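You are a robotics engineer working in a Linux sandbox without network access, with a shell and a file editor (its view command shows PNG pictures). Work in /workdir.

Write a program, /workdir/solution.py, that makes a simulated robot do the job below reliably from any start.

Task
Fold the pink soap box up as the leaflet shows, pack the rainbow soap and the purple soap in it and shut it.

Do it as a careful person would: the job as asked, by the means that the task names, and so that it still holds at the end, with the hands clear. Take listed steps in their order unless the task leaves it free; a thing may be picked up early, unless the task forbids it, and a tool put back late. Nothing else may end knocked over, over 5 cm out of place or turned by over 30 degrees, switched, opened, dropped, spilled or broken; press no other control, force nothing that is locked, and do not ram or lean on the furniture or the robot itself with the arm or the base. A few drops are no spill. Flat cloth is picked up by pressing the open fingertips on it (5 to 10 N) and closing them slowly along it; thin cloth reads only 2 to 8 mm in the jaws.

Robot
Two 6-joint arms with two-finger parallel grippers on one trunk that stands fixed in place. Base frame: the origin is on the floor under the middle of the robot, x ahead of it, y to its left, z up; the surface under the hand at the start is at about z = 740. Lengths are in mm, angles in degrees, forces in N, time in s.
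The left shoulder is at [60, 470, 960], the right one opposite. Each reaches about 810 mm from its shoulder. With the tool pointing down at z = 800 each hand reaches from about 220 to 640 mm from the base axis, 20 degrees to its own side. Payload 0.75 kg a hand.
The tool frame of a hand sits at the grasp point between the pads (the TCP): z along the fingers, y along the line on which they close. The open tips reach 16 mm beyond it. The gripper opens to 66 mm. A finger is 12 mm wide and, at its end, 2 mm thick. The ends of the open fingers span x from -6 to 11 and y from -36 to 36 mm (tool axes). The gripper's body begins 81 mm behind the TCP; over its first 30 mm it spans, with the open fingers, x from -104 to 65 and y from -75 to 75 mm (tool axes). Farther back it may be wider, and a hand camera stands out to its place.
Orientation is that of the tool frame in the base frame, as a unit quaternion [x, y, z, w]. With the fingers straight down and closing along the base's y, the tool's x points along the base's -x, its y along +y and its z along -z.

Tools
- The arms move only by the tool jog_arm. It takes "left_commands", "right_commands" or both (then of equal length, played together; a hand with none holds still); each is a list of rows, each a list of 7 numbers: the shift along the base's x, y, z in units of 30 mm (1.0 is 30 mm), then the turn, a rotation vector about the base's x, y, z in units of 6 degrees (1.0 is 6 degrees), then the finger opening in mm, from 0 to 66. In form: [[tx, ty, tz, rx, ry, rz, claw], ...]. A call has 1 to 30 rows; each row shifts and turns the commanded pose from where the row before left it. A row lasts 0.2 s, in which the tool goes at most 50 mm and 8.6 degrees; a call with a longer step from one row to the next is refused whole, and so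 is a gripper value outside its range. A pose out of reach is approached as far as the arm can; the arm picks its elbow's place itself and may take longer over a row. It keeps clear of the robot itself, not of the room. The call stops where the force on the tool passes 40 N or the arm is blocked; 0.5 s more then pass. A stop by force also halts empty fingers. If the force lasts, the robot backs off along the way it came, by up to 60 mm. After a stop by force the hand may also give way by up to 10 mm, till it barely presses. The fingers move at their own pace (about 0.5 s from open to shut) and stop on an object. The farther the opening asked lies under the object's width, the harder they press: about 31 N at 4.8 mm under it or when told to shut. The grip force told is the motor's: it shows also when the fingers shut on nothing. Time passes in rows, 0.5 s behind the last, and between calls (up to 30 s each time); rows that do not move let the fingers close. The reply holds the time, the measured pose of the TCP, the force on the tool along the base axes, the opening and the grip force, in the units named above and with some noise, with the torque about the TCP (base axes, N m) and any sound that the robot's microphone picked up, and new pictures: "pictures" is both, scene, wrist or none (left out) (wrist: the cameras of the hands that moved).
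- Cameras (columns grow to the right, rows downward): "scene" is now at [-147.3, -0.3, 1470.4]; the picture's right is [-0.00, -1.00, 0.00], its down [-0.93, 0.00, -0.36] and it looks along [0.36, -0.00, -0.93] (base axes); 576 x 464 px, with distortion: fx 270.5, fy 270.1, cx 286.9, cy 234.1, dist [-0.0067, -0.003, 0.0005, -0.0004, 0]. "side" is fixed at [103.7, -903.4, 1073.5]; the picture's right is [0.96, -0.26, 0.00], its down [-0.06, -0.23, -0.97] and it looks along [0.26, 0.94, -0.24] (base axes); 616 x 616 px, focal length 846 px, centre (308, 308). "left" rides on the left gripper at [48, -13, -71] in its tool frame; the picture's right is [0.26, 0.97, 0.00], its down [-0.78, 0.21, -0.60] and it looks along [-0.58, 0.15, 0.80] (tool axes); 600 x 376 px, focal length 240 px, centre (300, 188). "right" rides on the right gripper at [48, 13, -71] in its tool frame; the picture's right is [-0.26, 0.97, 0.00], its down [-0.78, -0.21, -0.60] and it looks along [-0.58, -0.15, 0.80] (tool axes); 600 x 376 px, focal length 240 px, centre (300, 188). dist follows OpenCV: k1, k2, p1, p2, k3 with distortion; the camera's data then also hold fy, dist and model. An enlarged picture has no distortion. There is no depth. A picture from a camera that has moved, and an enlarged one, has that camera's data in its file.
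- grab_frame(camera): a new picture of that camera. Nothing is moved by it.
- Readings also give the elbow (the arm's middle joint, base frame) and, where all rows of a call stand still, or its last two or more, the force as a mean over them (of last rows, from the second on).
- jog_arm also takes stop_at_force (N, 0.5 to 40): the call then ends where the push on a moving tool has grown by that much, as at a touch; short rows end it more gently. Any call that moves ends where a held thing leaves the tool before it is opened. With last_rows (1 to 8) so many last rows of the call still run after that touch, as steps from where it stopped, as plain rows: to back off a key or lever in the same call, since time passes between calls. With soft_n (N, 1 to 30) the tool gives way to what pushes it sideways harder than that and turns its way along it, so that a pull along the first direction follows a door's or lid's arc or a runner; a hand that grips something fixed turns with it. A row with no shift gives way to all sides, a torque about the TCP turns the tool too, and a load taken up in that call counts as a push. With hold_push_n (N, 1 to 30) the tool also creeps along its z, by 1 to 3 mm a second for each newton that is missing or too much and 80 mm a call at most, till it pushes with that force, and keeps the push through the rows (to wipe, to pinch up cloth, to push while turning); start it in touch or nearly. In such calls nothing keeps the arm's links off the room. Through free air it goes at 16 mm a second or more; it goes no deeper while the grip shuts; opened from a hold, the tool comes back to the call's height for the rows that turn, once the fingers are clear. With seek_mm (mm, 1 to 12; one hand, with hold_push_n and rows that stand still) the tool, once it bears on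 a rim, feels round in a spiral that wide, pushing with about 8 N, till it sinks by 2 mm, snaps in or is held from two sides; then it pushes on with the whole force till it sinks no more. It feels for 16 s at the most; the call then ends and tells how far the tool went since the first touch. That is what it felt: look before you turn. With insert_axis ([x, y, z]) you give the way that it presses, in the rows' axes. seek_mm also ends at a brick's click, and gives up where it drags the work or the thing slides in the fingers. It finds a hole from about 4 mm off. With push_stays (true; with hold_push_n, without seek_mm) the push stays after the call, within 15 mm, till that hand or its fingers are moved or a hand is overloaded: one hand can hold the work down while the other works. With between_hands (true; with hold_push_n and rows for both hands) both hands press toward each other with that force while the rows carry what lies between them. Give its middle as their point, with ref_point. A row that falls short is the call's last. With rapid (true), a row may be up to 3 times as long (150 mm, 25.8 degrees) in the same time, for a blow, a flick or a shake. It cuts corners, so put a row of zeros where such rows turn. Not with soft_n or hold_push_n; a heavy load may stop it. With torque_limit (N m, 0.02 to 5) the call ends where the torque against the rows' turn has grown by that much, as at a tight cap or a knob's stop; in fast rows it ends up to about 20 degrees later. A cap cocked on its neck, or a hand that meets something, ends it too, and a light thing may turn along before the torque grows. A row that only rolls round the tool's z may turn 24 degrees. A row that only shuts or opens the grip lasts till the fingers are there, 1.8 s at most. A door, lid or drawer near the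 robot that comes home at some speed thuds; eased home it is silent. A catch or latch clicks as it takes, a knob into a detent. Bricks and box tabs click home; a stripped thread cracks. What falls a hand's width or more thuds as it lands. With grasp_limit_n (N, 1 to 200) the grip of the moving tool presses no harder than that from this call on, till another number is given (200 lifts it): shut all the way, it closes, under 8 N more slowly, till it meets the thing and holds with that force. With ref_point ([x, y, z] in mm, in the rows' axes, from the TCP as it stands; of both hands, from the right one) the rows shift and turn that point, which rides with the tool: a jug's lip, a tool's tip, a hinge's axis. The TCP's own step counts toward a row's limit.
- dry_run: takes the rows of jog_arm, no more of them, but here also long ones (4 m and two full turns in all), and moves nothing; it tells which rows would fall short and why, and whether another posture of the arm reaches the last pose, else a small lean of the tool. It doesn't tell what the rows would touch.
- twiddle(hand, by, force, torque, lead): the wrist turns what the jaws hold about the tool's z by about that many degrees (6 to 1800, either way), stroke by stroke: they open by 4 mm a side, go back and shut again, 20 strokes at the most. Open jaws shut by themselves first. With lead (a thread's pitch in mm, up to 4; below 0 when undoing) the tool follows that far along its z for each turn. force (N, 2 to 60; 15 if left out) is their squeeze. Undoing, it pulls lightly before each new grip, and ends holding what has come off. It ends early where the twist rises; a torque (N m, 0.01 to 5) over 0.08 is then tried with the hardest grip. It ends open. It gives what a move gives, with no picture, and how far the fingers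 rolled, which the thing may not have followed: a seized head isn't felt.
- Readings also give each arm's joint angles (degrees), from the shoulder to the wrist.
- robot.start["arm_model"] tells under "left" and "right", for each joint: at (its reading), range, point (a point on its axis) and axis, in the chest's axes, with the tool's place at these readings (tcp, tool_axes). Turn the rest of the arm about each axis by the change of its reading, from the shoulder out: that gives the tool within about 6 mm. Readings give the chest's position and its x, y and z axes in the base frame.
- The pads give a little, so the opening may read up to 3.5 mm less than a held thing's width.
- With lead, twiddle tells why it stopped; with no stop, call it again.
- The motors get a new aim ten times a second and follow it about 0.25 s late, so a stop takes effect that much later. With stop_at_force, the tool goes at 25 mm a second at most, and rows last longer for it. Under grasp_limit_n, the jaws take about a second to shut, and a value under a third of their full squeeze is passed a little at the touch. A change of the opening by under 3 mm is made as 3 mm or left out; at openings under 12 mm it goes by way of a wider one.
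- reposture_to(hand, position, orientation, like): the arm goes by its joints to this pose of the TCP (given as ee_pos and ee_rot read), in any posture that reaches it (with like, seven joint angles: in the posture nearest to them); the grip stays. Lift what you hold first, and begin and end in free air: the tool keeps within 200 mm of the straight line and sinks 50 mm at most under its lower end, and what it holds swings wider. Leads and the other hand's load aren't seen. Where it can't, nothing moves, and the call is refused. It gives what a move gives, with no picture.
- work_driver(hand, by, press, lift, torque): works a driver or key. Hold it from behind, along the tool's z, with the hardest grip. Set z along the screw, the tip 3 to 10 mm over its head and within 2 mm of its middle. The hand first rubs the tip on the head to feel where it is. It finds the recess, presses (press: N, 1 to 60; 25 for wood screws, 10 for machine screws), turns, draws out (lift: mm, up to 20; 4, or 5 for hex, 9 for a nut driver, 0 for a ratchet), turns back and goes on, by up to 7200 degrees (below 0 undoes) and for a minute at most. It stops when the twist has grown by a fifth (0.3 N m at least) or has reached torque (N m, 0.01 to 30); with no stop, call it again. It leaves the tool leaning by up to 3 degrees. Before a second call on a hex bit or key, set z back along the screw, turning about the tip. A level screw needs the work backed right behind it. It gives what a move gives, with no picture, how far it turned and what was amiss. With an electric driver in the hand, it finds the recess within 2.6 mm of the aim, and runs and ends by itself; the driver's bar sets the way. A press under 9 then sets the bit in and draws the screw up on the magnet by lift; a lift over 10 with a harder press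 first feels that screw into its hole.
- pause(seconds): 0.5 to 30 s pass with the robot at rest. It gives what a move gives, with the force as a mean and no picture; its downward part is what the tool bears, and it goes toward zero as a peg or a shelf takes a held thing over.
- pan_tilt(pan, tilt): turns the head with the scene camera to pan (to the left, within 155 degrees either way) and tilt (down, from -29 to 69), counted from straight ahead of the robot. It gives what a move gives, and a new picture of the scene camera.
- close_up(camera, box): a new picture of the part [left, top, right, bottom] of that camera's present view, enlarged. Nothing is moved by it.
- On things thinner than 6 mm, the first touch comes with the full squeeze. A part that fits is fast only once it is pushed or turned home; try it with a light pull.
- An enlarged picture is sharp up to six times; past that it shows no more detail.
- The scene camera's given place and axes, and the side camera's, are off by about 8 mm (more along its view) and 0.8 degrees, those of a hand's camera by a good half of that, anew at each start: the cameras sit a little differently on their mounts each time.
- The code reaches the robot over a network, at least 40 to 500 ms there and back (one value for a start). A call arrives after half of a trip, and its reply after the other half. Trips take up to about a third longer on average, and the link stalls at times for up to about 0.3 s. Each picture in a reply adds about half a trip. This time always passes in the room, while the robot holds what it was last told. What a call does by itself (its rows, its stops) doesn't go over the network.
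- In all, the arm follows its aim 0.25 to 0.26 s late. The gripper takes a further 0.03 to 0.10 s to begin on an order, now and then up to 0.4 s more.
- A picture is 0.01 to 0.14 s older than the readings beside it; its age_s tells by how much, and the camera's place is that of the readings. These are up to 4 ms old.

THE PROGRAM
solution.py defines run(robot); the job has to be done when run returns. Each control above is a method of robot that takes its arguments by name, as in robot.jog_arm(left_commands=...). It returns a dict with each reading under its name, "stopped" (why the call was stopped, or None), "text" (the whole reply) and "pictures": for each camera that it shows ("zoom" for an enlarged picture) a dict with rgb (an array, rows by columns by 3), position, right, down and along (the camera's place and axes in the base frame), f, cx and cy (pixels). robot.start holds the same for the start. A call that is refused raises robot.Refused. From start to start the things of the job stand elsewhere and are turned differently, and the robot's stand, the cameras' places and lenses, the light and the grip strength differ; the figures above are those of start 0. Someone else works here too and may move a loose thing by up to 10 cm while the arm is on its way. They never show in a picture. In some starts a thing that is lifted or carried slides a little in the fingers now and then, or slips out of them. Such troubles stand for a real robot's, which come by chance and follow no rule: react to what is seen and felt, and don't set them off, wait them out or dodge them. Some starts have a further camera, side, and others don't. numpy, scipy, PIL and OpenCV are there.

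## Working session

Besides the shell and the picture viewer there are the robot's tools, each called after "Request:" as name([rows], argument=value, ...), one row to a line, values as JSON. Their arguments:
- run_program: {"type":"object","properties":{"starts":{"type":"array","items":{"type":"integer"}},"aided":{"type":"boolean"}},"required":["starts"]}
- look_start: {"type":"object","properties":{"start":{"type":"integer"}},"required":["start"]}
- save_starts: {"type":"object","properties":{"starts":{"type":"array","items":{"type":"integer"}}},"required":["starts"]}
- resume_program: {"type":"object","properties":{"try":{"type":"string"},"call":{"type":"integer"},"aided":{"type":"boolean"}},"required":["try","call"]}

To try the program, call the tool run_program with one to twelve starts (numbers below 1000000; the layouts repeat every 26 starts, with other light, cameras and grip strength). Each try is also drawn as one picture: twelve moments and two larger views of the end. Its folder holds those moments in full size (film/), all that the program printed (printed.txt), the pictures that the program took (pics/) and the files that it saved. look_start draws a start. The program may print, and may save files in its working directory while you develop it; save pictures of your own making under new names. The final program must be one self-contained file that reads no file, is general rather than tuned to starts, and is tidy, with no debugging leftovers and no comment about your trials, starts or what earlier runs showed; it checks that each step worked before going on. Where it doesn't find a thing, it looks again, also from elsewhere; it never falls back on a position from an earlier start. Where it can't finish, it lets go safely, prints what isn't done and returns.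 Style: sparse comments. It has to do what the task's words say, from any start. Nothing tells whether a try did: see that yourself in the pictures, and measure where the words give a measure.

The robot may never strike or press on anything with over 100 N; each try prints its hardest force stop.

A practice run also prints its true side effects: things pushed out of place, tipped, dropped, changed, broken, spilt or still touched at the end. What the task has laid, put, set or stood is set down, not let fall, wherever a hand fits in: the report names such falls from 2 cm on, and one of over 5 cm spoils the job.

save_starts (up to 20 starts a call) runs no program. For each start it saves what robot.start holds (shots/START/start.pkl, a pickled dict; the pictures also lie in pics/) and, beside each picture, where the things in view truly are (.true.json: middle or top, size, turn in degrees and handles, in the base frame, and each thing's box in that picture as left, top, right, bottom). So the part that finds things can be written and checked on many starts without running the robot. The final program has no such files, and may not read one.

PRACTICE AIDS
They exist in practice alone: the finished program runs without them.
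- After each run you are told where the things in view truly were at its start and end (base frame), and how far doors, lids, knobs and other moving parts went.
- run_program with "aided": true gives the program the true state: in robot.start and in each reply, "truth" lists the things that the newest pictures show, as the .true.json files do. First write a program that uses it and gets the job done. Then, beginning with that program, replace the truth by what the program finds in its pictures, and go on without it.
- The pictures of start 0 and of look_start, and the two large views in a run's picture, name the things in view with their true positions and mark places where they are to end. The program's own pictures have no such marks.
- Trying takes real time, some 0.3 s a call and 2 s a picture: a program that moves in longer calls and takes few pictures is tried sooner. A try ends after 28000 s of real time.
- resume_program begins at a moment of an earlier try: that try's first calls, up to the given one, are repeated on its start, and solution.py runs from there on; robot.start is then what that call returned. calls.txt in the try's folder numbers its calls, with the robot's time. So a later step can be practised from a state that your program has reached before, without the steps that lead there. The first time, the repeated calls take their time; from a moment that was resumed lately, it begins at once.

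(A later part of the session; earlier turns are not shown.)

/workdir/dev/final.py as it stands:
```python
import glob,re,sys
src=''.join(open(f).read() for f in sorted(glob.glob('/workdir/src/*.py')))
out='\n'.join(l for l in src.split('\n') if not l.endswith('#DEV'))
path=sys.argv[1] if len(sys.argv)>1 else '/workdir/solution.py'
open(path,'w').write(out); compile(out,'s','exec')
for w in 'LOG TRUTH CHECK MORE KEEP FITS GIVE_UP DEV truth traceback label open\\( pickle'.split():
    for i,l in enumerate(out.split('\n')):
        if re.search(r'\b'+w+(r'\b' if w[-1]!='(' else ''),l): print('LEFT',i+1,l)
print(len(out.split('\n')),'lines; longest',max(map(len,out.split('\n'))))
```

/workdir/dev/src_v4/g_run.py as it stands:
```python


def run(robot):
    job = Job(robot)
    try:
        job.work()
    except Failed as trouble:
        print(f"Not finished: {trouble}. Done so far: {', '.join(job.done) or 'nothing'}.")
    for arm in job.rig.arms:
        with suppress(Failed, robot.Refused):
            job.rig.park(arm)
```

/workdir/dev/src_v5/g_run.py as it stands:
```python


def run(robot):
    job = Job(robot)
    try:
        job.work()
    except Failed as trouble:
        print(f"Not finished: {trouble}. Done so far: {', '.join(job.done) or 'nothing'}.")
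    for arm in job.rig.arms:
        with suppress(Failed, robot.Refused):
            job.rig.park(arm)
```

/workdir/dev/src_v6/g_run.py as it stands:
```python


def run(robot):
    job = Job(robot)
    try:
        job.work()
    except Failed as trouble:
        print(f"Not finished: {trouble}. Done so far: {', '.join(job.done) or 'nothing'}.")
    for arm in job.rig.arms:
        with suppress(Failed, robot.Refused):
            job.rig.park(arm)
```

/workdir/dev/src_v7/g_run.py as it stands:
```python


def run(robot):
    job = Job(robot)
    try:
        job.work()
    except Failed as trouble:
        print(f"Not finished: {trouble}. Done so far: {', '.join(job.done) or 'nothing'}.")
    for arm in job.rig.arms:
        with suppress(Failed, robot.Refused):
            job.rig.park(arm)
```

```bash
cd /workdir && cat src/f_job.py
```

```text
STEPS = [["left side", "right side"], ["front wall"], ["left lid wing", "right lid wing"], ["lid flap"],
         ["soaps and lid"]]
ROLLS = (90, -90)
SOAP_PLACES = {"rainbow soap": -35, "purple soap": 35}
CARRY_HEIGHT = 48
SOAP_GRIPS = list(product((0, 14, 27), (0, 180)))
# Front wall: way of one finger (outward, up, lean) that bends its top over, and of both fingers that roll it in.
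BEND = [(73, 0, 12), (71.5, 8, 8), (70, 15, 3), (66, 23, -4), (60, 27, -8), (51, 29, -6), (38, 29, 3), (26, 27, 10)]
ROLL_IN = [((66, 57), (38, 75)), ((62, 31), (34, 51)), ((42, 30), (14, 51)), ((28, 30), (0, 55)), ((17, 31), (-11, 58)),
           ((8, 31), (-20, 58)), ((4, 31), (-25, 54)), ((4, 28), (-27, 46)), ((3, 24), (-28, 37)), ((3, 20), (-27, 29)),
           ((2, 17), (-24, 22)), ((2, 12), (-21, 15)), ((2, 9), (-19, 11))]
ROCK = [(-4, 0), (-5, 15), (-4, 0), (-5, 15), (-4, -6)]
# Lid flap: outer finger, inner finger, force.
LEVER = [(38, 3, -18, 28, 0, 0), (14, 3, -42, 28, -3, 0), (14, 7, -42, 18, -8, -1), (15, 12, -40, 8, -8, -5),
         (13, 14, -38, 3, -8, -14), (6, 18, -38, 3, -6, -18)]
# Lid: back wall's angle, lid's angle, how far below its edge the leading finger bears, the hand's lean.
LIFT_LID = [(4, 9, 18, 36), (14, 10, 17, 38), (30, 10, 15, 38), (50, 10, 13, 38), (70, 10, 12, 38),
            (90, 12, 12, 38), (89, 18, 30, 38)]
TIP_LID = [(44, 14, 38, 38), (66, 14, 38, 38), (89, 20, 38, 38), (89, 34, 38, 38), (89, 48, 38, 38), (89, 63, 38, 38)]
LID_IN, LID_SHUT = (89, 78, 38, 30), (89, 91, 36, 22)
# Tucking: way (y, z) of the fingers whose flank takes the flap's edge along, and their force.
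TUCK = [(-59, 59, 1, 0), (-54, 54, 3, -2), (-48, 50, 4, -2), (-42, 47, 5, -1)]


def ear_grip(name, angle, flip, rise=0):
    panel = PANELS[name]
    up, out = PANELS[panel.parent].out, panel.out
    axes = turn(cross(out, up), 15) @ np.c_[-flip * out, flip * cross(up, out), -up]
    frame = panel_frames(ORIGIN, {name: angle, panel.parent: 83})[name]
    return frame * Pose(panel.crease + 33 * out + (2.5 + rise) * up, axes)


def front_wall(*angles):
    return dict(zip(("front wall", "wall top", "inner wall"), angles))


def soap_grip(lean, roll):
    return Pose((0, 0, -12), aim(0, lean, roll))


def soap_place(x, yaw):
    return Pose((x, 5, CARD + SOAP[2]), turn(UP, yaw))


def behind_lid(box, roll):
    return Crease(box, "back wall", roll, 0, lean=36)


def on_lid(crease, wall, lid, below, lean):
    """One finger bears on the lid, the other hangs behind the back wall. Gives pose, opening and the way to push."""
    along, outside = vec(cosd(wall + lid), sind(wall + lid)), vec(sind(wall + lid), -cosd(wall + lid))
    edge = vec(0, CARD / 2) + 36.1 * vec(cosd(wall), sind(wall)) + 94 * along + CARD / 2 * outside
    across, flank = vec(cosd(lean), -sind(lean)), vec(sind(lean - 24), cosd(lean - 24))
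    end = edge - below * (flank if flank @ outside < 0 else along) + 2 * across * (across @ outside > 0)
    return *crease.straddle(end + np.clip((end[1] - 12) / sind(lean), 0.01, 64) * across, end), crease.vector(*-outside)


ASIDE = Pose((-50, 0, 0))  # brings the end of the box out from behind the fingers
ON_SOAPS = Pose((0, -8, CARD + SOAP[2] + 2.5), aim(90, 32, 180))
OVER_SOAPS = ON_SOAPS.shifted(0, 0, 60)


def at_front(y, z, roll):
    return Pose((0, y, z), aim(90, 28, roll))


class Job:
    def __init__(self, robot):
        self.robot, self.rig = robot, Rig(robot)
        self.planner = Planner(self.rig)
        self.box, self.angles, self.soaps, self.packed = flat_pose(350, 100, 0), {}, {}, set()
        self.scene_error, self.done, self.states = np.zeros(3), [], [{}]
        self.held_at = self.in_hand = None

    # Looking

    def survey(self):
        """Finds the box from the head, in whichever of its possible states explains the picture best, and the soaps."""
        view, fits = self.rig.overview(), []
        view.pose.p -= self.scene_error
        for state in self.states:
            angles = {**self.angles, **state}
            if rough := find_box(view, angles, self.box, 60 if self.angles else 180):
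                box, bent, _, _ = fit_box(view, rough, angles, vec(10, 10, 1, 0.1, 0.1, 5), state, (8, 5, 3))
                fits.append((explained(view, box, bent), box, {name: max(0, bent[name]) for name in state}))
        if not fits:
            raise Failed("the box isn't seen")
        if len(fits) > 1: LOG("states", [(f[0], *f[2].values()) for f in fits])  #DEV
        _, box, state = max(fits, key=first)
        self.box = flat_pose(*box.p[:2], box.yaw)
        self.angles.update(state)
        plane = Pose((400, -50, TABLE + 27))
        seen = {name: soap for name in SOAP_PLACES if (soap := find_soap(view, name, plane, 450))}
        self.soaps.update(seen)
        self.packed = (self.packed - set(seen)) | {name for name in seen if self.lies_right(seen[name])}
        on_table = self.rig.room.on_table if self.done else self.box(card_points({}))
        self.rig.room = Room(view, self.box, self.angles, seen.values(), on_table)
        TRUTH("survey", None, self.box)  #DEV

    def prepare(self):
        self.scene_error = np.zeros(3)
        self.survey()
        before = self.box
        calibrated = calibrate(self.rig, before)
        self.scene_error = before.p - calibrated.p
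        self.survey()
        if np.abs(calibrated.to(self.box) * (1, 1, 1, 0, 0, 100)).max() > 6:
            raise Failed("the blank moved while it was measured")
        self.box = calibrated

    def sight(self, arm, states):
        """The box's pose by the hand's camera, and the creases named in the state that fits best; None if none fits."""
        view, fits = self.rig.look(arm), []
        if self.in_hand:
            view.hide_soap(arm.pose * self.in_hand)
        for state in states:
            if found := track_box(view, self.box, {**self.angles, **state}, state):
                box, angles = found
                measured = {name: max(0, angles[name]) for name in state}
                fits.append((explained(view, box, angles), flat_pose(*box.p[:2], box.yaw), measured))
        box, angles = max(fits, key=first)[1:] if fits else (self.box, states[0]); LOG("locate", arm.name, FITS[-2:], self.box.to(box)[:2], angles, [(f[0], *f[2].values()) for f in fits] if len(fits) > 1 else ""); TRUTH("", None, box); KEEP(view, box, {**self.angles, **angles})  #DEV
        return max(fits, key=first)[1:] if fits else None

    def locate(self, arm, *states):
        found, here = self.sight(arm, states or [{}]), arm.target
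        if found is None:
            self.rig.move(arm, here.shifted(0, 0, 55))
            found = self.sight(arm, states or [{}])
            self.rig.move(arm, here)
        if found is None:
            raise Failed("the box isn't where it was expected")
        self.box, angles = found
        self.angles.update(angles)

    # Holding and moving the box

    def hold(self, arm, hold):
        if self.held_at is None:
            self.rig.travel(arm, self.box * hold.shifted(0, 0, 70), claw=40)
            seen, before = self.sight(arm, [{}]), self.box
            if not seen or np.linalg.norm(seen[0].p - before.p) > 14:
                self.locate(self.rig.other(arm))
                if np.linalg.norm(self.box.p - before.p) > 10:
                    raise Failed("the box has moved")
                seen = [self.box]
            pose = seen[0] * hold
        elif np.allclose(self.held_at.p, hold.p):
            return
        else:
            pose = arm.target.shifted(self.box.R @ (hold.p - self.held_at.p))
            self.let_go(arm, 20)
        self.rig.move(arm, pose.shifted(0, 0, 15), speed=15, claw=0, free=True)
        self.held_at = hold
        self.rig.press(arm, pose)

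    def let_go(self, arm, rise=70):
        pose, self.held_at = arm.target, None
        rows = arm.stay(3, load=NO_FORCE) + arm.rows([pose.shifted(0, 0, 8), pose.shifted(0, 0, rise)], 20)
        self.rig.send({arm: rows})

    def set_to(self, arm, hover, opening, hold, *creases):
        """Brings the worker over its work and the helper down on the box. Measures creases that were begun before."""
        self.rig.travel(arm, self.box * hover, claw=opening)
        if self.held_at is None:
            self.locate(arm, {name: self.angles[name] for name in creases if name in self.angles})
        self.hold(self.rig.other(arm), hold)
        self.locate(arm)

    def drag(self, handle, path):
        rig, arms = self.rig, handle.arms
        if len(arms) == 1:
            rig.park(rig.other(arms[0]))
        for arm, pose in zip(arms, handle.poses(self.box, 65)):
            rig.travel(arm, pose, claw=30)
        self.locate(arms[0])
        if np.linalg.norm(self.box.p - path[0].p) > 25:
            return
        rig.move_together(arms, [handle.poses(self.box, 10)], 15)
        rig.move_together(arms, [handle.poses(self.box)], 3, DRAG_FORCE)
        rig.move_together(arms, [handle.poses(box) for box in path[1:]], 10)
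        LOG("dragged", [arm.pose.p - arm.target.p for arm in arms])  #DEV
        rig.move_together(arms, [handle.poses(path[-1], height) for height in (4, 65)], 15, NO_FORCE)
        self.survey()

    def carry(self, grip, path):
        rig, arm = self.rig, grip.arm
        rig.park(rig.other(arm))
        above = grip.pose.shifted(0, 0, 30) * Pose((0, 0, -35))
        rig.travel(arm, self.box * above, claw=30)
        self.locate(arm)
        if np.linalg.norm(self.box.p - path[0].p) > 25:
            return
        start = self.box * grip.pose
        rig.send({arm: arm.rows([start * Pose((0, 0, -24))], 15) + arm.rows([start], 6) + arm.stay(4, claw=0)})
        LOG("carry", arm.width)  #DEV
        if arm.width < 0.9:
            raise Failed("the hand missed the wall")
        rig.move(arm, *[box * grip.pose for box in path[1:]], speed=12)
        self.box = path[-1]
        away = [self.box * grip.pose * Pose((0, 0, -24)), self.box * above]
        rig.send({arm: arm.stay(2, claw=30) + arm.rows(away, 15)})
        self.locate(arm)

    # Folding

    def pry(self, arm, crease, push, radius, angle):
        """Lifts a flat panel by friction on its cut edge and keeps it up until the crease has taken a set."""
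        rig, holder, length, low = self.rig, self.rig.other(arm), crease.length, 2 * sind(crease.lean)
        height, holding_down = radius * sind(angle), holder.load
        rig.move(arm, crease.pose(length + 6, 9), speed=12, claw=crease.opening, free=True)
        rig.move(arm, crease.pose(length + 5, low), speed=3, load=-9 * UP)
        LOG("table", crease.place(arm) - (length, 0), arm.force)  #DEV
        rig.move(arm, crease.pose(length, low), speed=1.5, load=crease.vector(-5, -8))
        for share in (0.5, 0.8, 1):
            rig.send({arm: arm.stay(2, load=crease.vector(-share * push, -7)),
                      holder: holder.stay(2, load=crease.vector(0.5 * share * push, holder.load[2]))})
            rig.bear_down(holder)
        LOG("pressed", crease.place(arm) - (length, 0), arm.force); TRUTH("", arm.name)  #DEV
        for z in np.arange(0.25, 2.3, 0.15) * height:
            a = np.degrees(np.arcsin(min(z, crease.place(arm)[1] + 5, height) / radius))
            force = crease.vector(-push * cosd(a) - 3 * sind(a), 3 * cosd(a) - push * sind(a))
            rig.move(arm, crease.pose(length - radius * (1 - cosd(a)), low + z), load=force)
            MORE(crease.place(arm) - (length, 0), round(crease.out @ arm.force))  #DEV
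            if crease.place(arm)[1] > 0.92 * height:
                break
        self.robot.pause(seconds=2)
        LOG("pried", crease.place(arm) - (length, 0), height); TRUTH("", arm.name)  #DEV
        rows = arm.rows([crease.pose(length + 2, 0.6 * height)], 3, load=NO_FORCE)
        rig.send({arm: rows + arm.rows([crease.pose(length + 9, 8)], 6), holder: holder.stay(3, load=holding_down)})

    def overfold(self, arm, crease, angle, seconds, force=4):
        """Gets under a panel that stands a little open, and folds it far over for a while."""
        rig, length, radius = self.rig, crease.length, 0.67 * crease.length
        rig.move(arm, crease.pose(length + 8, 8), speed=12, claw=crease.opening)
        rig.move(arm, crease.pose(length + 4, 0), speed=6, load=-2 * UP)
        rows = []
        for a in np.r_[12:min(angle, 90):7, 90:angle:8, angle]:
            if a < 90:
                z = np.clip(length * sind(a) - 5 - 0.1 * a, 0, radius)
            else:
                z = CARD / 2 * (1 - cosd(a)) + radius * sind(a)
            load = force * crease.vector(-sind(max(a, 90)), cosd(max(a, 90)))
            rows += arm.rows([crease.pose(crease.touching(a, z), z)], 6, load=load)
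        rig.send({arm: rows})
        if angle < 90:
            LOG("swing", crease.place(arm) - (crease.touching(a, z), z)); TRUTH("", arm.name)  #DEV
            rig.urge(arm, -crease.out, 1.5)
        self.robot.pause(seconds=seconds)
        LOG("over", crease.place(arm) - (crease.touching(a, z), z)); TRUTH("", arm.name)  #DEV

    def fold_part(self, name, opening, spots):
        ways = {}
        for roll in ROLLS:
            wide, crease = Crease(ORIGIN, name, roll, 40), Crease(ORIGIN, name, roll, opening)
            length = crease.length
            ways[roll] = [(wide.pose(length + 12, 60), 40, NO_FORCE),
                          (wide.pose(length + 3, 0), 40, wide.vector(-16, 4.5)),
                          (wide.pose(length - 6, 20), 40, wide.vector(-15, -3)),
                          (crease.pose(0, 22), opening, crease.vector(-10, 0)),
                          (crease.pose(-17, 15), opening, NO_FORCE),
                          (crease.pose(-15, length + 35), opening, NO_FORCE)]
        return Part(ways, spots)

    def fold_up(self, arm, name, roll, hold, opening, angle, seconds, enough):
        length, pries, folds = PANELS[name].length, 0, 0
        hover = Crease(ORIGIN, name, roll, 40).pose(length + 12, 60)
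        self.set_to(arm, hover, 40, hold, name)
        while self.angles.setdefault(name, 0) < enough - max(folds - 1, 0):
            if max(pries, folds) == 4:
                raise Failed(f"the {name} doesn't stay up")
            if folds:
                self.rig.travel(arm, self.box * hover, claw=40)
            if self.angles[name] < 9:
                self.pry(arm, Crease(self.box, name, roll, 40), 16 + 2 * pries, length, 35 if length > 30 else 45)
                self.rig.move(arm, self.box * hover, free=True)
                self.locate(arm, {name: 12})
                pries += 1
            else:
                crease = Crease(self.box, name, roll, opening)
                self.overfold(arm, crease, angle + 3 * folds, seconds)
                self.rig.move(arm, crease.pose(-0.3 * length, length), crease.pose(0, length + 20),
                              crease.pose(-15, length + 35), speed=10, load=NO_FORCE)
                self.locate(arm, {name: 0.58 * angle})
                folds += 1

    def fold_ear(self, arm, name, flip):
        """Takes the ear by its faces and turns it about its crease, which also keeps the side upright."""
< truncated lines 290-473 >
...: 58})
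                if self.angles[name] > 54:
                    return
                reach -= min(5, (60 - self.angles[name]) / 2)
            raise Failed("the lid flap doesn't stay up")

        return Stage(name, [Part(ways, product((0, -22, 22), (15, 5, 25)))], {name: 60}, perform)

    def lever_flap(self, arm, crease, reach):
        """One finger presses the lid down while the other bends the flap up behind it."""
        rig, again = self.rig, self.angles["lid flap"] >= 25
        steps = np.array([(26, 45, -36, 45, 0, 0), (24, 14, -38, 10, 0, 0), *LEVER[-2:]] if again else LEVER, float)
        steps = np.r_[steps, [(reach, 20, -38, 3, -4, -18)]]
        pose, opening = crease.straddle(steps[0, :2], steps[0, 2:4])
        rig.move(arm, pose, speed=8, claw=opening)
        for a, b in zip(steps, steps[1:]):
            rows = []
            for step in np.linspace(a, b, int(np.abs(a - b)[:4].max() / 4) + 2)[1:]:
                pose, opening = crease.straddle(step[:2], step[2:4])
                rows += arm.rows([pose], 10, claw=opening, load=crease.vector(*step[4:]))
            with suppress(Slipped):
                rig.send({arm: rows})
            LOG("lever", b[:4], crease.out @ (arm.pose.p - pose.p), arm.pose.p[2] - pose.p[2], arm.width - opening); TRUTH("", arm.name)  #DEV
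        self.robot.pause(seconds=4)
        rig.move(arm, arm.target.shifted(0, 0, 15), crease.pose(0, 70), speed=10, claw=40, load=NO_FORCE)

    # Packing and shutting

    def choose_grip(self, name):
        """The easiest arm and grip for a soap, with the hand's poses for taking and for laying it."""
        options = []
        for arm, (lean, roll), half_turn, yaw in product(self.rig.arms, SOAP_GRIPS, (0, 180), (90, -90)):
            grip = Pose((0, 0, 0), turn(UP, half_turn)) * soap_grip(lean, roll)
            place = soap_place(SOAP_PLACES[name], yaw) * soap_grip(lean, roll)
            take = self.soaps[name] * grip
            way = take.to(self.box * place)
            keys = [(take.step(k * way).shifted(0, 0, 45 - TABLE), 66, NO_FORCE) for k in np.linspace(0, 1, 7)]
            turning = np.linalg.norm(way[3:])
            if turning < 2.7:
                effort = self.planner.hardest(arm, np.zeros((1, 3)), keys, 1.3)[0]
                options.append((effort + turning / 30 + lean / (700 if roll else 150), arm, grip, place))
        cost, *choice = min(options, key=first)
        if not np.isfinite(cost):
            raise Failed(f"the {name} is out of reach")
        LOG("grip", cost, choice[0].name, np.degrees(np.arccos(-choice[1].R[2, 2])), np.degrees((self.soaps[name] * choice[1]).to(self.box * choice[2])[5]))  #DEV
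        return choice

    def pack(self, name):
        rig = self.rig
        if name not in self.soaps:
            raise Failed(f"the {name} isn't seen")
        arm, grip, place = self.choose_grip(name)
        rig.park(rig.other(arm))
        for _ in range(3):
            rig.travel(arm, self.soaps[name] * grip.shifted(0, 0, 15) * Pose((0, 0, -60)), claw=66)
            before, found = self.soaps[name], find_soap(rig.look(arm), name, self.soaps[name], 110)
            if found is None:
                raise Failed(f"the {name} isn't where it was seen")
            if abs(wrap(found.yaw - before.yaw)) > 90:
                found = found * Pose((0, 0, 0), turn(UP, 180))
            self.soaps[name] = found
            if np.linalg.norm(found.p - before.p) < 20:
                break
        SOAPLOG(name, found)  #DEV
        take = self.soaps[name] * grip
        rig.move(arm, take.shifted(0, 0, 25), speed=15, free=True)
        rig.send({arm: arm.rows([take], 5) + arm.stay(4, claw=0)})
        LOG("soap grip", arm.width)  #DEV
        if not 45 < arm.width < 54:
            raise Failed(f"the hand missed the {name}")
        self.in_hand = grip.inv()
        rig.move(arm, take.shifted(0, 0, CARRY_HEIGHT), speed=15, free=True)
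        try:
            self.bring(arm, place)
        except Slipped:
            raise
        except Failed:
            rig.move(arm, take.shifted(0, 0, CARRY_HEIGHT))
            self.lay(arm, take)
            raise
        self.lay(arm, self.box * place)
        found = find_soap(rig.look(arm), name, self.box * place * grip.inv(), 30)
        SOAPLOG(name, found)  #DEV
        if not (found and self.lies_right(found)):
            raise Failed(f"the {name} doesn't lie right in the box")
        self.packed.add(name)

    def bring(self, arm, place):
        """Carries the soap level to its place over the box, and looks whether the box is still there."""
        for _ in range(3):
            before = self.box
            self.rig.move(arm, (before * place).shifted(0, 0, CARRY_HEIGHT), free=True)
            if arm.width < 45:
                raise Slipped("the soap slipped")
            self.locate(arm)
            if np.linalg.norm(self.box.p - before.p) < 12:
                return
        raise Failed("the box keeps moving")

    def lay(self, arm, pose):
        self.rig.move(arm, pose.shifted(0, 0, 42), pose.shifted(0, 0, 8), speed=8)
        self.rig.move(arm, pose.shifted(0, 0, -3), speed=4, load=-3 * UP)
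        clear = pose.shifted(0, 0, 25)
        self.rig.send({arm: arm.stay(2, claw=57, load=NO_FORCE) + arm.rows([clear, clear * Pose((0, 0, -50))], 10)})
        self.in_hand = None

    def lies_right(self, soap):
        corners = (self.box.inv() * soap)(list(product((-32, 32), (-25, 25), [0])))
        return (np.abs(corners[:, :2] - (0, 5)) < (73, 43)).all()

    def push_lid(self, arm, crease, steps, force):
        rows = []
        for a, b in zip(steps, steps[1:]):
            for step in np.linspace(a, b, 5)[1:]:
                pose, opening, inward = on_lid(crease, *step)
                rows += arm.rows([pose], 6, opening, force * (inward - crease.out * (b[0] < 35)))
        self.rig.send({arm: rows})
        LOG("lid", steps[-1], self.box.R.T @ (arm.pose.p - pose.p), arm.width); TRUTH("", arm.name)  #DEV

    def raise_lid(self, front, back, crease):
        """The back hand pushes the lid up till it stays half open. The front hand holds the box down by the soaps."""
        rig, pressing = self.rig, self.box * ON_SOAPS
        rig.move(front, pressing.shifted(0, 0, 15), free=True)
        rig.send({front: front.rows([pressing], 4) + front.stay(4, load=-18 * UP)})
        rig.move(back, crease.pose(165, 80), crease.pose(158, 14), claw=0, free=True)
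        rig.move(back, crease.pose(145, 4), crease.pose(125, 4), speed=4, load=crease.vector(-3, 0))
        self.push_lid(back, crease, LIFT_LID, 3)
        self.robot.pause(seconds=3)
        self.push_lid(back, crease, [LIFT_LID[-1], TIP_LID[0]], 0)
        away = [pressing.shifted(0, 0, 8), pressing.shifted(0, 0, 35)]
        rig.send({front: front.stay(3, load=NO_FORCE) + front.rows(away, 8)})

    def tip_lid(self, front, back, crease, roll):
        """The back hand brings the lid most of the way down, while the front hand keeps the box from sliding."""
        at = lambda y, z: self.box * at_front(y, z, roll)
        self.rig.move(front, at(-72, 65), at(-68, 25), speed=12, claw=0, free=True)
        self.rig.move(front, at(-55, 25), speed=4)
        self.push_lid(back, crease, TIP_LID, 4)

    def tuck(self, front, back, crease, roll):
        """The front hand bends the flap in past the wall, and the back hand lowers the lid."""
        rig, rearward = self.rig, self.box.R[:, 1]
        at = lambda y, z: self.box * at_front(y, z, roll)
        rig.move(front, at(-66, 28), speed=6)
        for further in (0, 3, 6):
            rig.move(front, at(-69, 65), speed=6, free=True)
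            rig.move(front, at(-65, 61), speed=3, free=True)
            for y, z, push, lift in TUCK:
                rig.move(front, at(y + further * (y > -45), z), speed=3, load=push * rearward + lift * UP)
                LOG("tuck", self.box.inv()(front.pose.p)[1:], self.box.R.T @ (back.pose.p - back.target.p)); TRUTH("", front.name)  #DEV
            rig.urge(front, rearward, 1)
            rig.move(front, load=front.load + 4 * UP)
            LOG("urged", self.box.inv()(front.pose.p)[1:]); TRUTH("", front.name)  #DEV
            self.push_lid(back, crease, [TIP_LID[-1], LID_IN], 10)
            rig.urge(back, -UP, 3)
            LOG("sink", back.pose.p[2] - back.target.p[2], self.box.inv()(front.pose.p)[1:], back.force); TRUTH("", front.name)  #DEV
            rig.move(front, at(-52, 48), speed=2, load=NO_FORCE)
            rig.move(front, at(-66, 52), speed=5)
            LOG("off", self.box.R.T @ (back.pose.p - back.target.p)); TRUTH("", front.name)  #DEV
            if rig.urge(back, -UP, 1) < 1:
                return
            self.push_lid(back, crease, [LID_IN, TIP_LID[-1]], 2)
        raise Failed("the flap doesn't go in")

    def shut(self, front, roll, back_roll):
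        rig, back = self.rig, self.rig.other(front)
        stations = {front: self.box * OVER_SOAPS, back: behind_lid(self.box, back_roll).pose(90, 125) * ASIDE}
        for arm in sorted(stations, key=lambda arm: np.linalg.norm(arm.target.p - self.box.p)):
            rig.travel(arm, stations[arm], claw=60)
        self.locate(back, {name: self.angles[name] for name in ("back wall", "lid") if self.angles["back wall"] > 15})
        crease, swing = behind_lid(self.box, back_roll), self.angles["back wall"] + self.angles["lid"]
        if swing < 160:
            self.locate(front)
            if swing < 60:
                self.raise_lid(front, back, crease)
            else:
                rig.move(back, on_lid(crease, *TIP_LID[0])[0], free=True)
            self.tip_lid(front, back, crease, roll)
            self.tuck(front, back, crease, roll)
        rig.move(front, self.box * at_front(-110, 90, roll))
        if swing >= 160:
            rig.move(back, on_lid(crease, *LID_IN)[0].shifted(crease.vector(12, 30)), free=True)
        self.push_lid(back, crease, [LID_IN, LID_SHUT], 12)
        short = rig.urge(back, -UP, 0)
        LOG("pressed", short, back.force); TRUTH("", front.name)  #DEV
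        self.robot.pause(seconds=5)
        away = [back.target.shifted(crease.vector(*place)) for place in ((6, 10), (20, 80))]
        rig.move(back, *away, speed=8, load=NO_FORCE)
        if short > 5:
            raise Failed("the lid doesn't go down")

    def packing_stage(self, name):
        places = {(grip, yaw): [(soap_place(x, yaw) * soap_grip(*grip), 57, NO_FORCE) for x in SOAP_PLACES.values()]
                  for grip, yaw in product(SOAP_GRIPS, (90, -90))}
        tucks = {roll: [(OVER_SOAPS, 60, NO_FORCE), (ON_SOAPS, 60, -18 * UP), (at_front(-70, 25, roll), 0, NO_FORCE),
                        (at_front(-40, 45, roll), 0, vec(0, 10, 0))] for roll in ROLLS}
        pushes = {}
        for roll in ROLLS:
            crease = behind_lid(ORIGIN, roll)
            pushes[roll] = [(crease.pose(90, 125) * ASIDE, 64, NO_FORCE), (crease.pose(165, 80), 0, NO_FORCE),
                            (crease.pose(145, 4), 0, NO_FORCE)]
            for step in (*LIFT_LID[1::2], TIP_LID[-1], LID_SHUT):
                pose, opening, inward = on_lid(crease, *step)
                pushes[roll].append((pose, opening, 8 * inward))
        nearer = "right" if sum(soap.p[1] - self.box.p[1] for soap in self.soaps.values()) <= 0 else "left"
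        states = [{"back wall": wall, "lid": lid}
                  for wall, lid in ((5, 10), (28, 14), (52, 20), (52, 42), (85, 84), (87, 96))]

        def perform(arm, ways):
            for soap in sorted(set(SOAP_PLACES) - self.packed):
                self.rig.travel(arm, self.box * OVER_SOAPS, claw=66)
                self.locate(arm)
                self.pack(soap)
            CHECK("packed", self)  #DEV
            self.shut(arm, ways[1][0], ways[2][0])
            self.robot.pause(seconds=5)
            self.survey()
            if self.angles["back wall"] + self.angles["lid"] < 179:
                raise Failed("the lid doesn't stay shut")

        return Stage(name, [Part(places), Part(tucks), Part(pushes, by_helper=True)], {}, perform, states, [nearer])

    # The whole

    def withdraw(self):
        """Lets go of whatever is held or pressed, and rises clear."""
        for arm in sorted(self.rig.arms, key=lambda arm: arm.load[2] < -10):
            arm.give_in()
            pose, opening = arm.pose, min(66, arm.width + 12) if arm.width > 0.9 else 0
            with suppress(Failed, self.robot.Refused):
                rows = arm.stay(3, claw=opening)
                if pose.p[2] < TABLE + 90:
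                    rows += arm.rows([pose * Pose((0, 0, -15)), (pose * Pose((0, 0, -40))).shifted(0, 0, 40)], 10)
                self.rig.send({arm: rows})
        self.held_at = self.in_hand = None

    def persist(self, action):
        for tries_left in range(5, -1, -1):
            try:
                if tries_left < 5:
                    self.survey()
                return action()
            except (Failed, self.robot.Refused, ValueError, cv2.error) as trouble:
                if not isinstance(trouble, Failed): LOG("ODD", traceback.format_exc()[-700:])  #DEV
                LOG("TROUBLE", str(trouble)[:200]); TRUTH("", "left"); GIVE_UP()  #DEV
                self.withdraw()
                if not tries_left:
                    raise Failed(str(trouble)) from None

    def advance(self, stages):
        """Slides the box to where one of the stages is easy, and does that one."""
        for slides in range(8):
            stage, choice, slide = self.planner.plan(stages, self.box, self.angles, 0.05 * slides)
            if choice:
                worker = choice[0]
                helper = self.rig.other(worker)
                self.rig.park(helper)
                self.states = stage.states
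                stage.perform(*choice)
                self.states = [{}]
                self.rig.park(worker)
                if self.held_at:
                    self.let_go(helper)
                return stage
            LOG("slide", slide[0].label, [(*b.p[:2], b.yaw) for b in slide[1][::len(slide[1]) - 1]], len(slide[1]))  #DEV
            (self.carry if isinstance(slide[0], Grip) else self.drag)(*slide)
        raise Failed(f"the box can't be brought into place for the {stage.name}")

    def assemble(self):
        makers = self.side_stage, self.front_stage, self.wing_stage, self.flap_stage, self.packing_stage
        for names, stage_for in zip(STEPS, makers):
            while stages := [stage_for(name) for name in names if name not in self.done]:
                self.done.append(self.persist(lambda: self.advance(stages)).name)
                CHECK(self.done[-1].replace(" ", "_"), self)  #DEV

    def work(self):
        if self.done: return self.assemble()  #DEV
        self.persist(self.prepare)
        self.done.append("measuring")
        CHECK("ready", self)  #DEV
        self.assemble()
```

```bash
cd /workdir && cat src/g_run.py
```

```text
def run(robot):
    job = Job(robot)
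    try:
        job.work()
    except Failed as trouble:
        left = [name for names in STEPS for name in names if name not in job.done]
        print(f"Stopped: {trouble}. Not done: {', '.join(left)}.")
    for arm in job.rig.arms:
        with suppress(Failed, robot.Refused):
            job.rig.park(arm)
```

```bash
cd /workdir && sed -n 288,476p src/f_job.py
```

```text
    def fold_ear(self, arm, name, flip):
        """Takes the ear by its faces and turns it about its crease, which also keeps the side upright."""
        rig = self.rig
        at = lambda angle, rise=0: self.box * ear_grip(name, angle, flip, rise)
        rig.travel(arm, at(self.angles.get(name, 0), 50), claw=26)
        self.locate(arm, {name: self.angles[name]} if name in self.angles else {})
        start = self.angles.setdefault(name, 0)
        rig.send({arm: arm.rows([at(start, 50), at(start, 25)], 15) + arm.rows([at(start)], 6) + arm.stay(4, claw=0)})
        LOG("ear", arm.width)  #DEV
        if arm.width < 0.9:
            raise Failed(f"the hand missed the {name}")
        rig.move(arm, *[at(angle) for angle in np.linspace(start, 146, 12)[1:]], speed=9)
        LOG("turned", arm.width); TRUTH("", arm.name)  #DEV
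        if arm.width < 0.9:
            raise Slipped(f"the {name} slipped from the fingers")
        self.robot.pause(seconds=7)
        rows = arm.rows([at(angle) for angle in np.linspace(146, 90, 5)[1:]], 9) + arm.stay(2, claw=20)
        rig.send({arm: rows + arm.rows([at(90, 50)], 12)})
        self.angles[name] = 86

    def side_stage(self, name):
        ears = [ear for ear, panel in PANELS.items() if panel.parent == name]
        spots = list(product(-PANELS[name].out[0] * vec(28, 18, 38), (0, -12, 12, -24, 24, -34, 34)))
        twists = [Part({flip: [(ear_grip(ear, angle, flip, rise), 26, NO_FORCE)
                               for angle, rise in ((0, 50), (0, 0), (35, 0), (70, 0), (110, 0), (146, 0), (90, 50))]
                        for flip in (1, -1)}, spots) for ear in ears]

        def perform(arm, ways):
            if not any(ear in self.angles for ear in ears):
                self.fold_up(arm, name, *ways[0], 26, 137, 7, 76)
            for ear, (flip, hold) in zip(ears, ways[1:]):
                if self.angles.get(ear, 0) < 75:
                    self.hold(self.rig.other(arm), hold)
                    self.fold_ear(arm, ear, flip)

        return Stage(name, [self.fold_part(name, 26, spots), *twists], {name: 79, **dict.fromkeys(ears, 86)}, perform)

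    def wing_stage(self, name):
        spots = list(product(-PANELS[name].out[0] * vec(30, 20, 40), (135, 108, 168)))

        def perform(arm, ways):
            self.fold_up(arm, name, *ways[0], 22, 166, 1.5, 87)

        return Stage(name, [self.fold_part(name, 22, spots)], {name: 96}, perform)

    def front_stage(self, name):
        front = lambda box, roll: Crease(box, name, roll, 30, length=76.3)
        foot = lambda box, roll: Crease(box, name, roll, 50, lean=22, length=38.2)
        curls, rolls = {}, {}
        for roll in ROLLS:
            crease, under = front(ORIGIN, roll), foot(ORIGIN, roll)
            curls[roll] = [(crease.pose(45, 100) * ASIDE, 30, NO_FORCE),
                           (crease.pose(82, 0), 30, crease.vector(-10, 4)),
                           *[(crease.pose(*place), 30, crease.vector(-9, 0)) for place in BEND[3:]],
                           (under.pose(40, 0), 50, crease.vector(-12, 7)),
                           (under.pose(5, 25), 50, crease.vector(-10, 0))]
            rolls[roll] = [(*crease.straddle(*places), crease.vector(-6, 0)) for places in ROLL_IN[::2]]
        locked = front_wall(89, 80, 99)
        result = {**locked, "left side": 88.5, "right side": 88.5}

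        def perform(arm, ways):
            (first_roll, first_hold), (second_roll, second_hold) = ways
            hover, helper = curls[first_roll][0][0], self.rig.other(arm)
            curl = lambda: self.angles.get("wall top", 0) + self.angles.get("inner wall", 0)
            self.set_to(arm, hover, 30, first_hold, *(locked if curl() > 45 else [name]))
            self.angles = {**front_wall(0, 0, 0), **self.angles}
            for _ in range(8):
                wall = self.angles[name]
                if wall > 80 and curl() > 160:
                    return self.angles.update(result)
                if wall > 38 and curl() > 45:
                    self.ways = arm.name, ways; CHECK("curled", self)  #DEV
                    self.states = [front_wall(50, 65, 5), front_wall(50, 50, 60), locked]
                    self.hold(helper, second_hold)
                    clicks = self.roll_in(arm, front(self.box, second_roll))
                    self.angles.update(result)
                    if clicks < 2:
                        self.rig.travel(arm, self.box * hover, claw=30)
                        self.locate(arm, locked)
                    continue
                self.hold(helper, first_hold)
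                if curl() > 45:
                    self.states = [front_wall(47), front_wall(15), front_wall(3)]
                    self.swing_up(arm, foot(self.box, first_roll))
                else:
                    self.states = [front_wall(2, 64), front_wall(30, 12), front_wall(0, 12)]
                    self.bend_top(arm, front(self.box, first_roll))
                self.rig.move(arm, arm.target.shifted(0, 0, 30), self.box * hover, claw=30, free=True)
                self.locate(arm, *self.states)
            raise Failed("the front wall doesn't stay")

        parts = Part(curls, product((0, -22, 22), (24, 32, 40))), Part(rolls, product((0, -22, 22), (68, 80)))
        return Stage(name, parts, result, perform)

    def bend_top(self, arm, crease):
        """Bends the front wall's top over. The finger leans inward, which keeps the wall itself flat."""
        rig = self.rig
        if self.angles["front wall"] > 18:
            rig.move(arm, crease.pose(70, 95), crease.pose(-10, 95), crease.pose(-5, 50), speed=12, claw=30)
            rig.move(arm, crease.pose(12, 36), crease.pose(24, 20), crease.pose(30, 3), speed=5, load=-12 * UP)
            self.robot.pause(seconds=6)
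            rig.move(arm, crease.pose(30, 60), crease.pose(88, 60), speed=12, load=NO_FORCE)
        if self.angles["wall top"] < 20:
            self.pry(arm, crease, 10, 48, 47)
        way = [place for place in BEND if place[1] >= 40 * sind(self.angles["wall top"]) - 14]
        rig.move(arm, crease.pose(84, way[0][1] + 8), speed=12, claw=30)
        rig.move(arm, crease.pose(80, *way[0][1:]), speed=6, load=-2 * UP)
        for place in way:
            rig.move(arm, crease.pose(*place), speed=4, load=crease.vector(-min(3 + place[1] / 4, 9), -place[1] / 12))
            LOG(place, crease.place(arm)); TRUTH("", arm.name)  #DEV
        rig.urge(arm, -crease.out)
        self.robot.pause(seconds=5)
        LOG("bent", crease.place(arm)); TRUTH("", arm.name)  #DEV
        rig.move(arm, crease.pose(45, 30, -4), crease.pose(64, 30), speed=8, load=NO_FORCE)

    def swing_up(self, arm, crease):
        """Raises the wall with its bent top between the fingers, and stops short of the ears."""
        self.rig.move(arm, crease.pose(70, 42), speed=12, claw=crease.opening, free=True)
        if self.angles["front wall"] < 9:
            self.pry(arm, crease, 12, crease.length, 40)
        else:
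            self.overfold(arm, crease, 83, 5, 7)
        self.rig.move(arm, crease.pose(40, 22), crease.pose(46, 68), speed=8, load=NO_FORCE)

    def roll_in(self, arm, crease):
        """Takes the curled wall between the fingers, draws it down into the box and squeezes till the tabs click."""
        rig = self.rig
        pose, opening = crease.straddle(*ROLL_IN[0])
        rig.travel(arm, pose, claw=opening)
        for places in ROLL_IN[1:]:
            pose, opening = crease.straddle(*places)
            miss = rig.servo(arm, pose, 12, opening, 2, 3)
            LOG(places, crease.out @ (arm.pose.p - pose.p), arm.pose.p[2] - pose.p[2], arm.width - opening, np.linalg.norm(rig.other(arm).force)); TRUTH("", arm.name)  #DEV
            if miss > 11:
                raise Failed("the front wall jams")
        self.crease = crease.origin, crease.R, arm.name; CHECK("rolled", self)  #DEV
        return self.snap_in(arm, crease)

    def snap_in(self, arm, crease):
        """Squeezes the wall's foot, pulls outward while the tabs drag on the floor, and rocks it till they click."""
        at = lambda middle, lean: Pose(crease.origin + crease.vector(middle, 9), crease.leaning(lean))

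        def squeeze(middle, lean, opening, *force):
            rows, heard = arm.rows([at(middle, lean)], 3, opening, crease.vector(*force)) + arm.stay(2), ""
            with suppress(Slipped):
                heard = self.rig.send({arm: rows})["text"]
            LOG("rock", middle, lean, force, arm.pose.p[2] - TABLE, arm.width, heard.count("click")); TRUTH("", arm.name)  #DEV
            return heard.count("click")

        squeeze(-9, 0, arm.claw, 0, -14)
        if arm.width > 28.5:
            raise Failed("the front wall has uncurled")
        clicks = squeeze(-7, 0, 0, 0, -14)
        for pull in (6, 11, 15):
            if arm.width > 17:
                clicks += squeeze(-8, 0, 0, pull, -2)
        for middle, lean in ROCK * 4:
            if clicks < 2:
                clicks += squeeze(middle, lean, 0, 12 * (arm.width > 17), -14)
        rows = arm.rows([at(-4, 0)], 6, load=NO_FORCE) + arm.stay(3, claw=30)
        self.rig.send({arm: rows + arm.rows([at(-4, 0).shifted(0, 0, 70)], 15)})
        if not clicks:
            raise Failed("the tabs didn't click")
        return clicks

    def flap_stage(self, name):
        lid = lambda box, roll: Crease(box, "back wall", roll, 40, length=156.6)
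        flap = lambda box, roll: Crease(box, name, roll, 40)
        ways = {}
        for roll in ROLLS:
            crease = lid(ORIGIN, roll)
            ways[roll] = [(crease.pose(168, 70), 40, NO_FORCE), (crease.pose(165, 0), 40, crease.vector(-9, 3)),
                          (crease.pose(112, 96), 40, crease.vector(-8, -5)),
                          *[(*flap(ORIGIN, roll).straddle(step[:2], step[2:4]), crease.vector(*step[4:]))
                            for step in LEVER[1::2]]]

        def perform(arm, chosen):
            (roll, hold), = chosen
            self.set_to(arm, ways[roll][0][0], 40, hold, name)
            reach = 4.0
            for _ in range(4):
                if self.angles.setdefault(name, 0) < 25:
                    self.pry(arm, lid(self.box, roll), 9, 125, 50)
                self.lever_flap(arm, flap(self.box, roll), reach)
                self.angles.update({"back wall": 6, "lid": 8})
                self.locate(arm, {name: 58})
                if self.angles[name] > 54:
                    return
                reach -= min(5, (60 - self.angles[name]) / 2)
```

```bash
cd /workdir && sed -i 's/self.angles\["lid"\] < 179:/self.angles["lid"] < 175:/' src/f_job.py && python3 dev/final.py && awk 'length>120' solution.py; python3 -m pyflakes solution.py 2>&1 | head; rm -rf dev/src_v9; cp -r src dev/src_v9; cp solution.py dev/solution_v9.py; grep -n "#" solution.py | head -50
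```

```text
LEFT 891         patches, _ = ndimage.label(grown(tall, 20))
1948 lines; longest 120
python3.13: No module named pyflakes
18:TIP = np.array([2.7, 0.0, 16.0])  # middle between the finger ends, tool frame
19:HOLD_READING = 31  # force read on the hand that holds the box down
155:    # joint zeros, link lag, link sag (degrees), camera shift (mm), camera turn (degrees)
174:        self.trim = np.zeros(18)  # offset of the command, friction band, local rest
344:            # Joints that turn back are first taken across their dead band.
498:# The blank in its own frame: x along the box, y toward the lid, origin under the middle of the floor.
638:        least = np.interp(self.rgb[..., 0], (225, 250), (0.15, 0.06))  # overexposed card is paler
863:            gain = np.clip(shared, 0.45, 1.2)  # glare pales the print
1000:        self.states = states  # what a failure may leave
1055:        # The robot keeps its commanded pose off the platform, and that lies about 1 mm a newton beyond the real one.
1228:# Front wall: way of one finger (outward, up, lean) that bends its top over, and of both fingers that roll it in.
1234:# Lid flap: outer finger, inner finger, force.
1237:# Lid: back wall's angle, lid's angle, how far below its edge the leading finger bears, the hand's lean.
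1242:# Tucking: way (y, z) of the fingers whose flank takes the flap's edge along, and their force.
1279:ASIDE = Pose((-50, 0, 0))  # brings the end of the box out from behind the fingers
1296:    # Looking
1353:    # Holding and moving the box
1420:    # Folding
1698:    # Packing and shutting
1883:    # The whole
```

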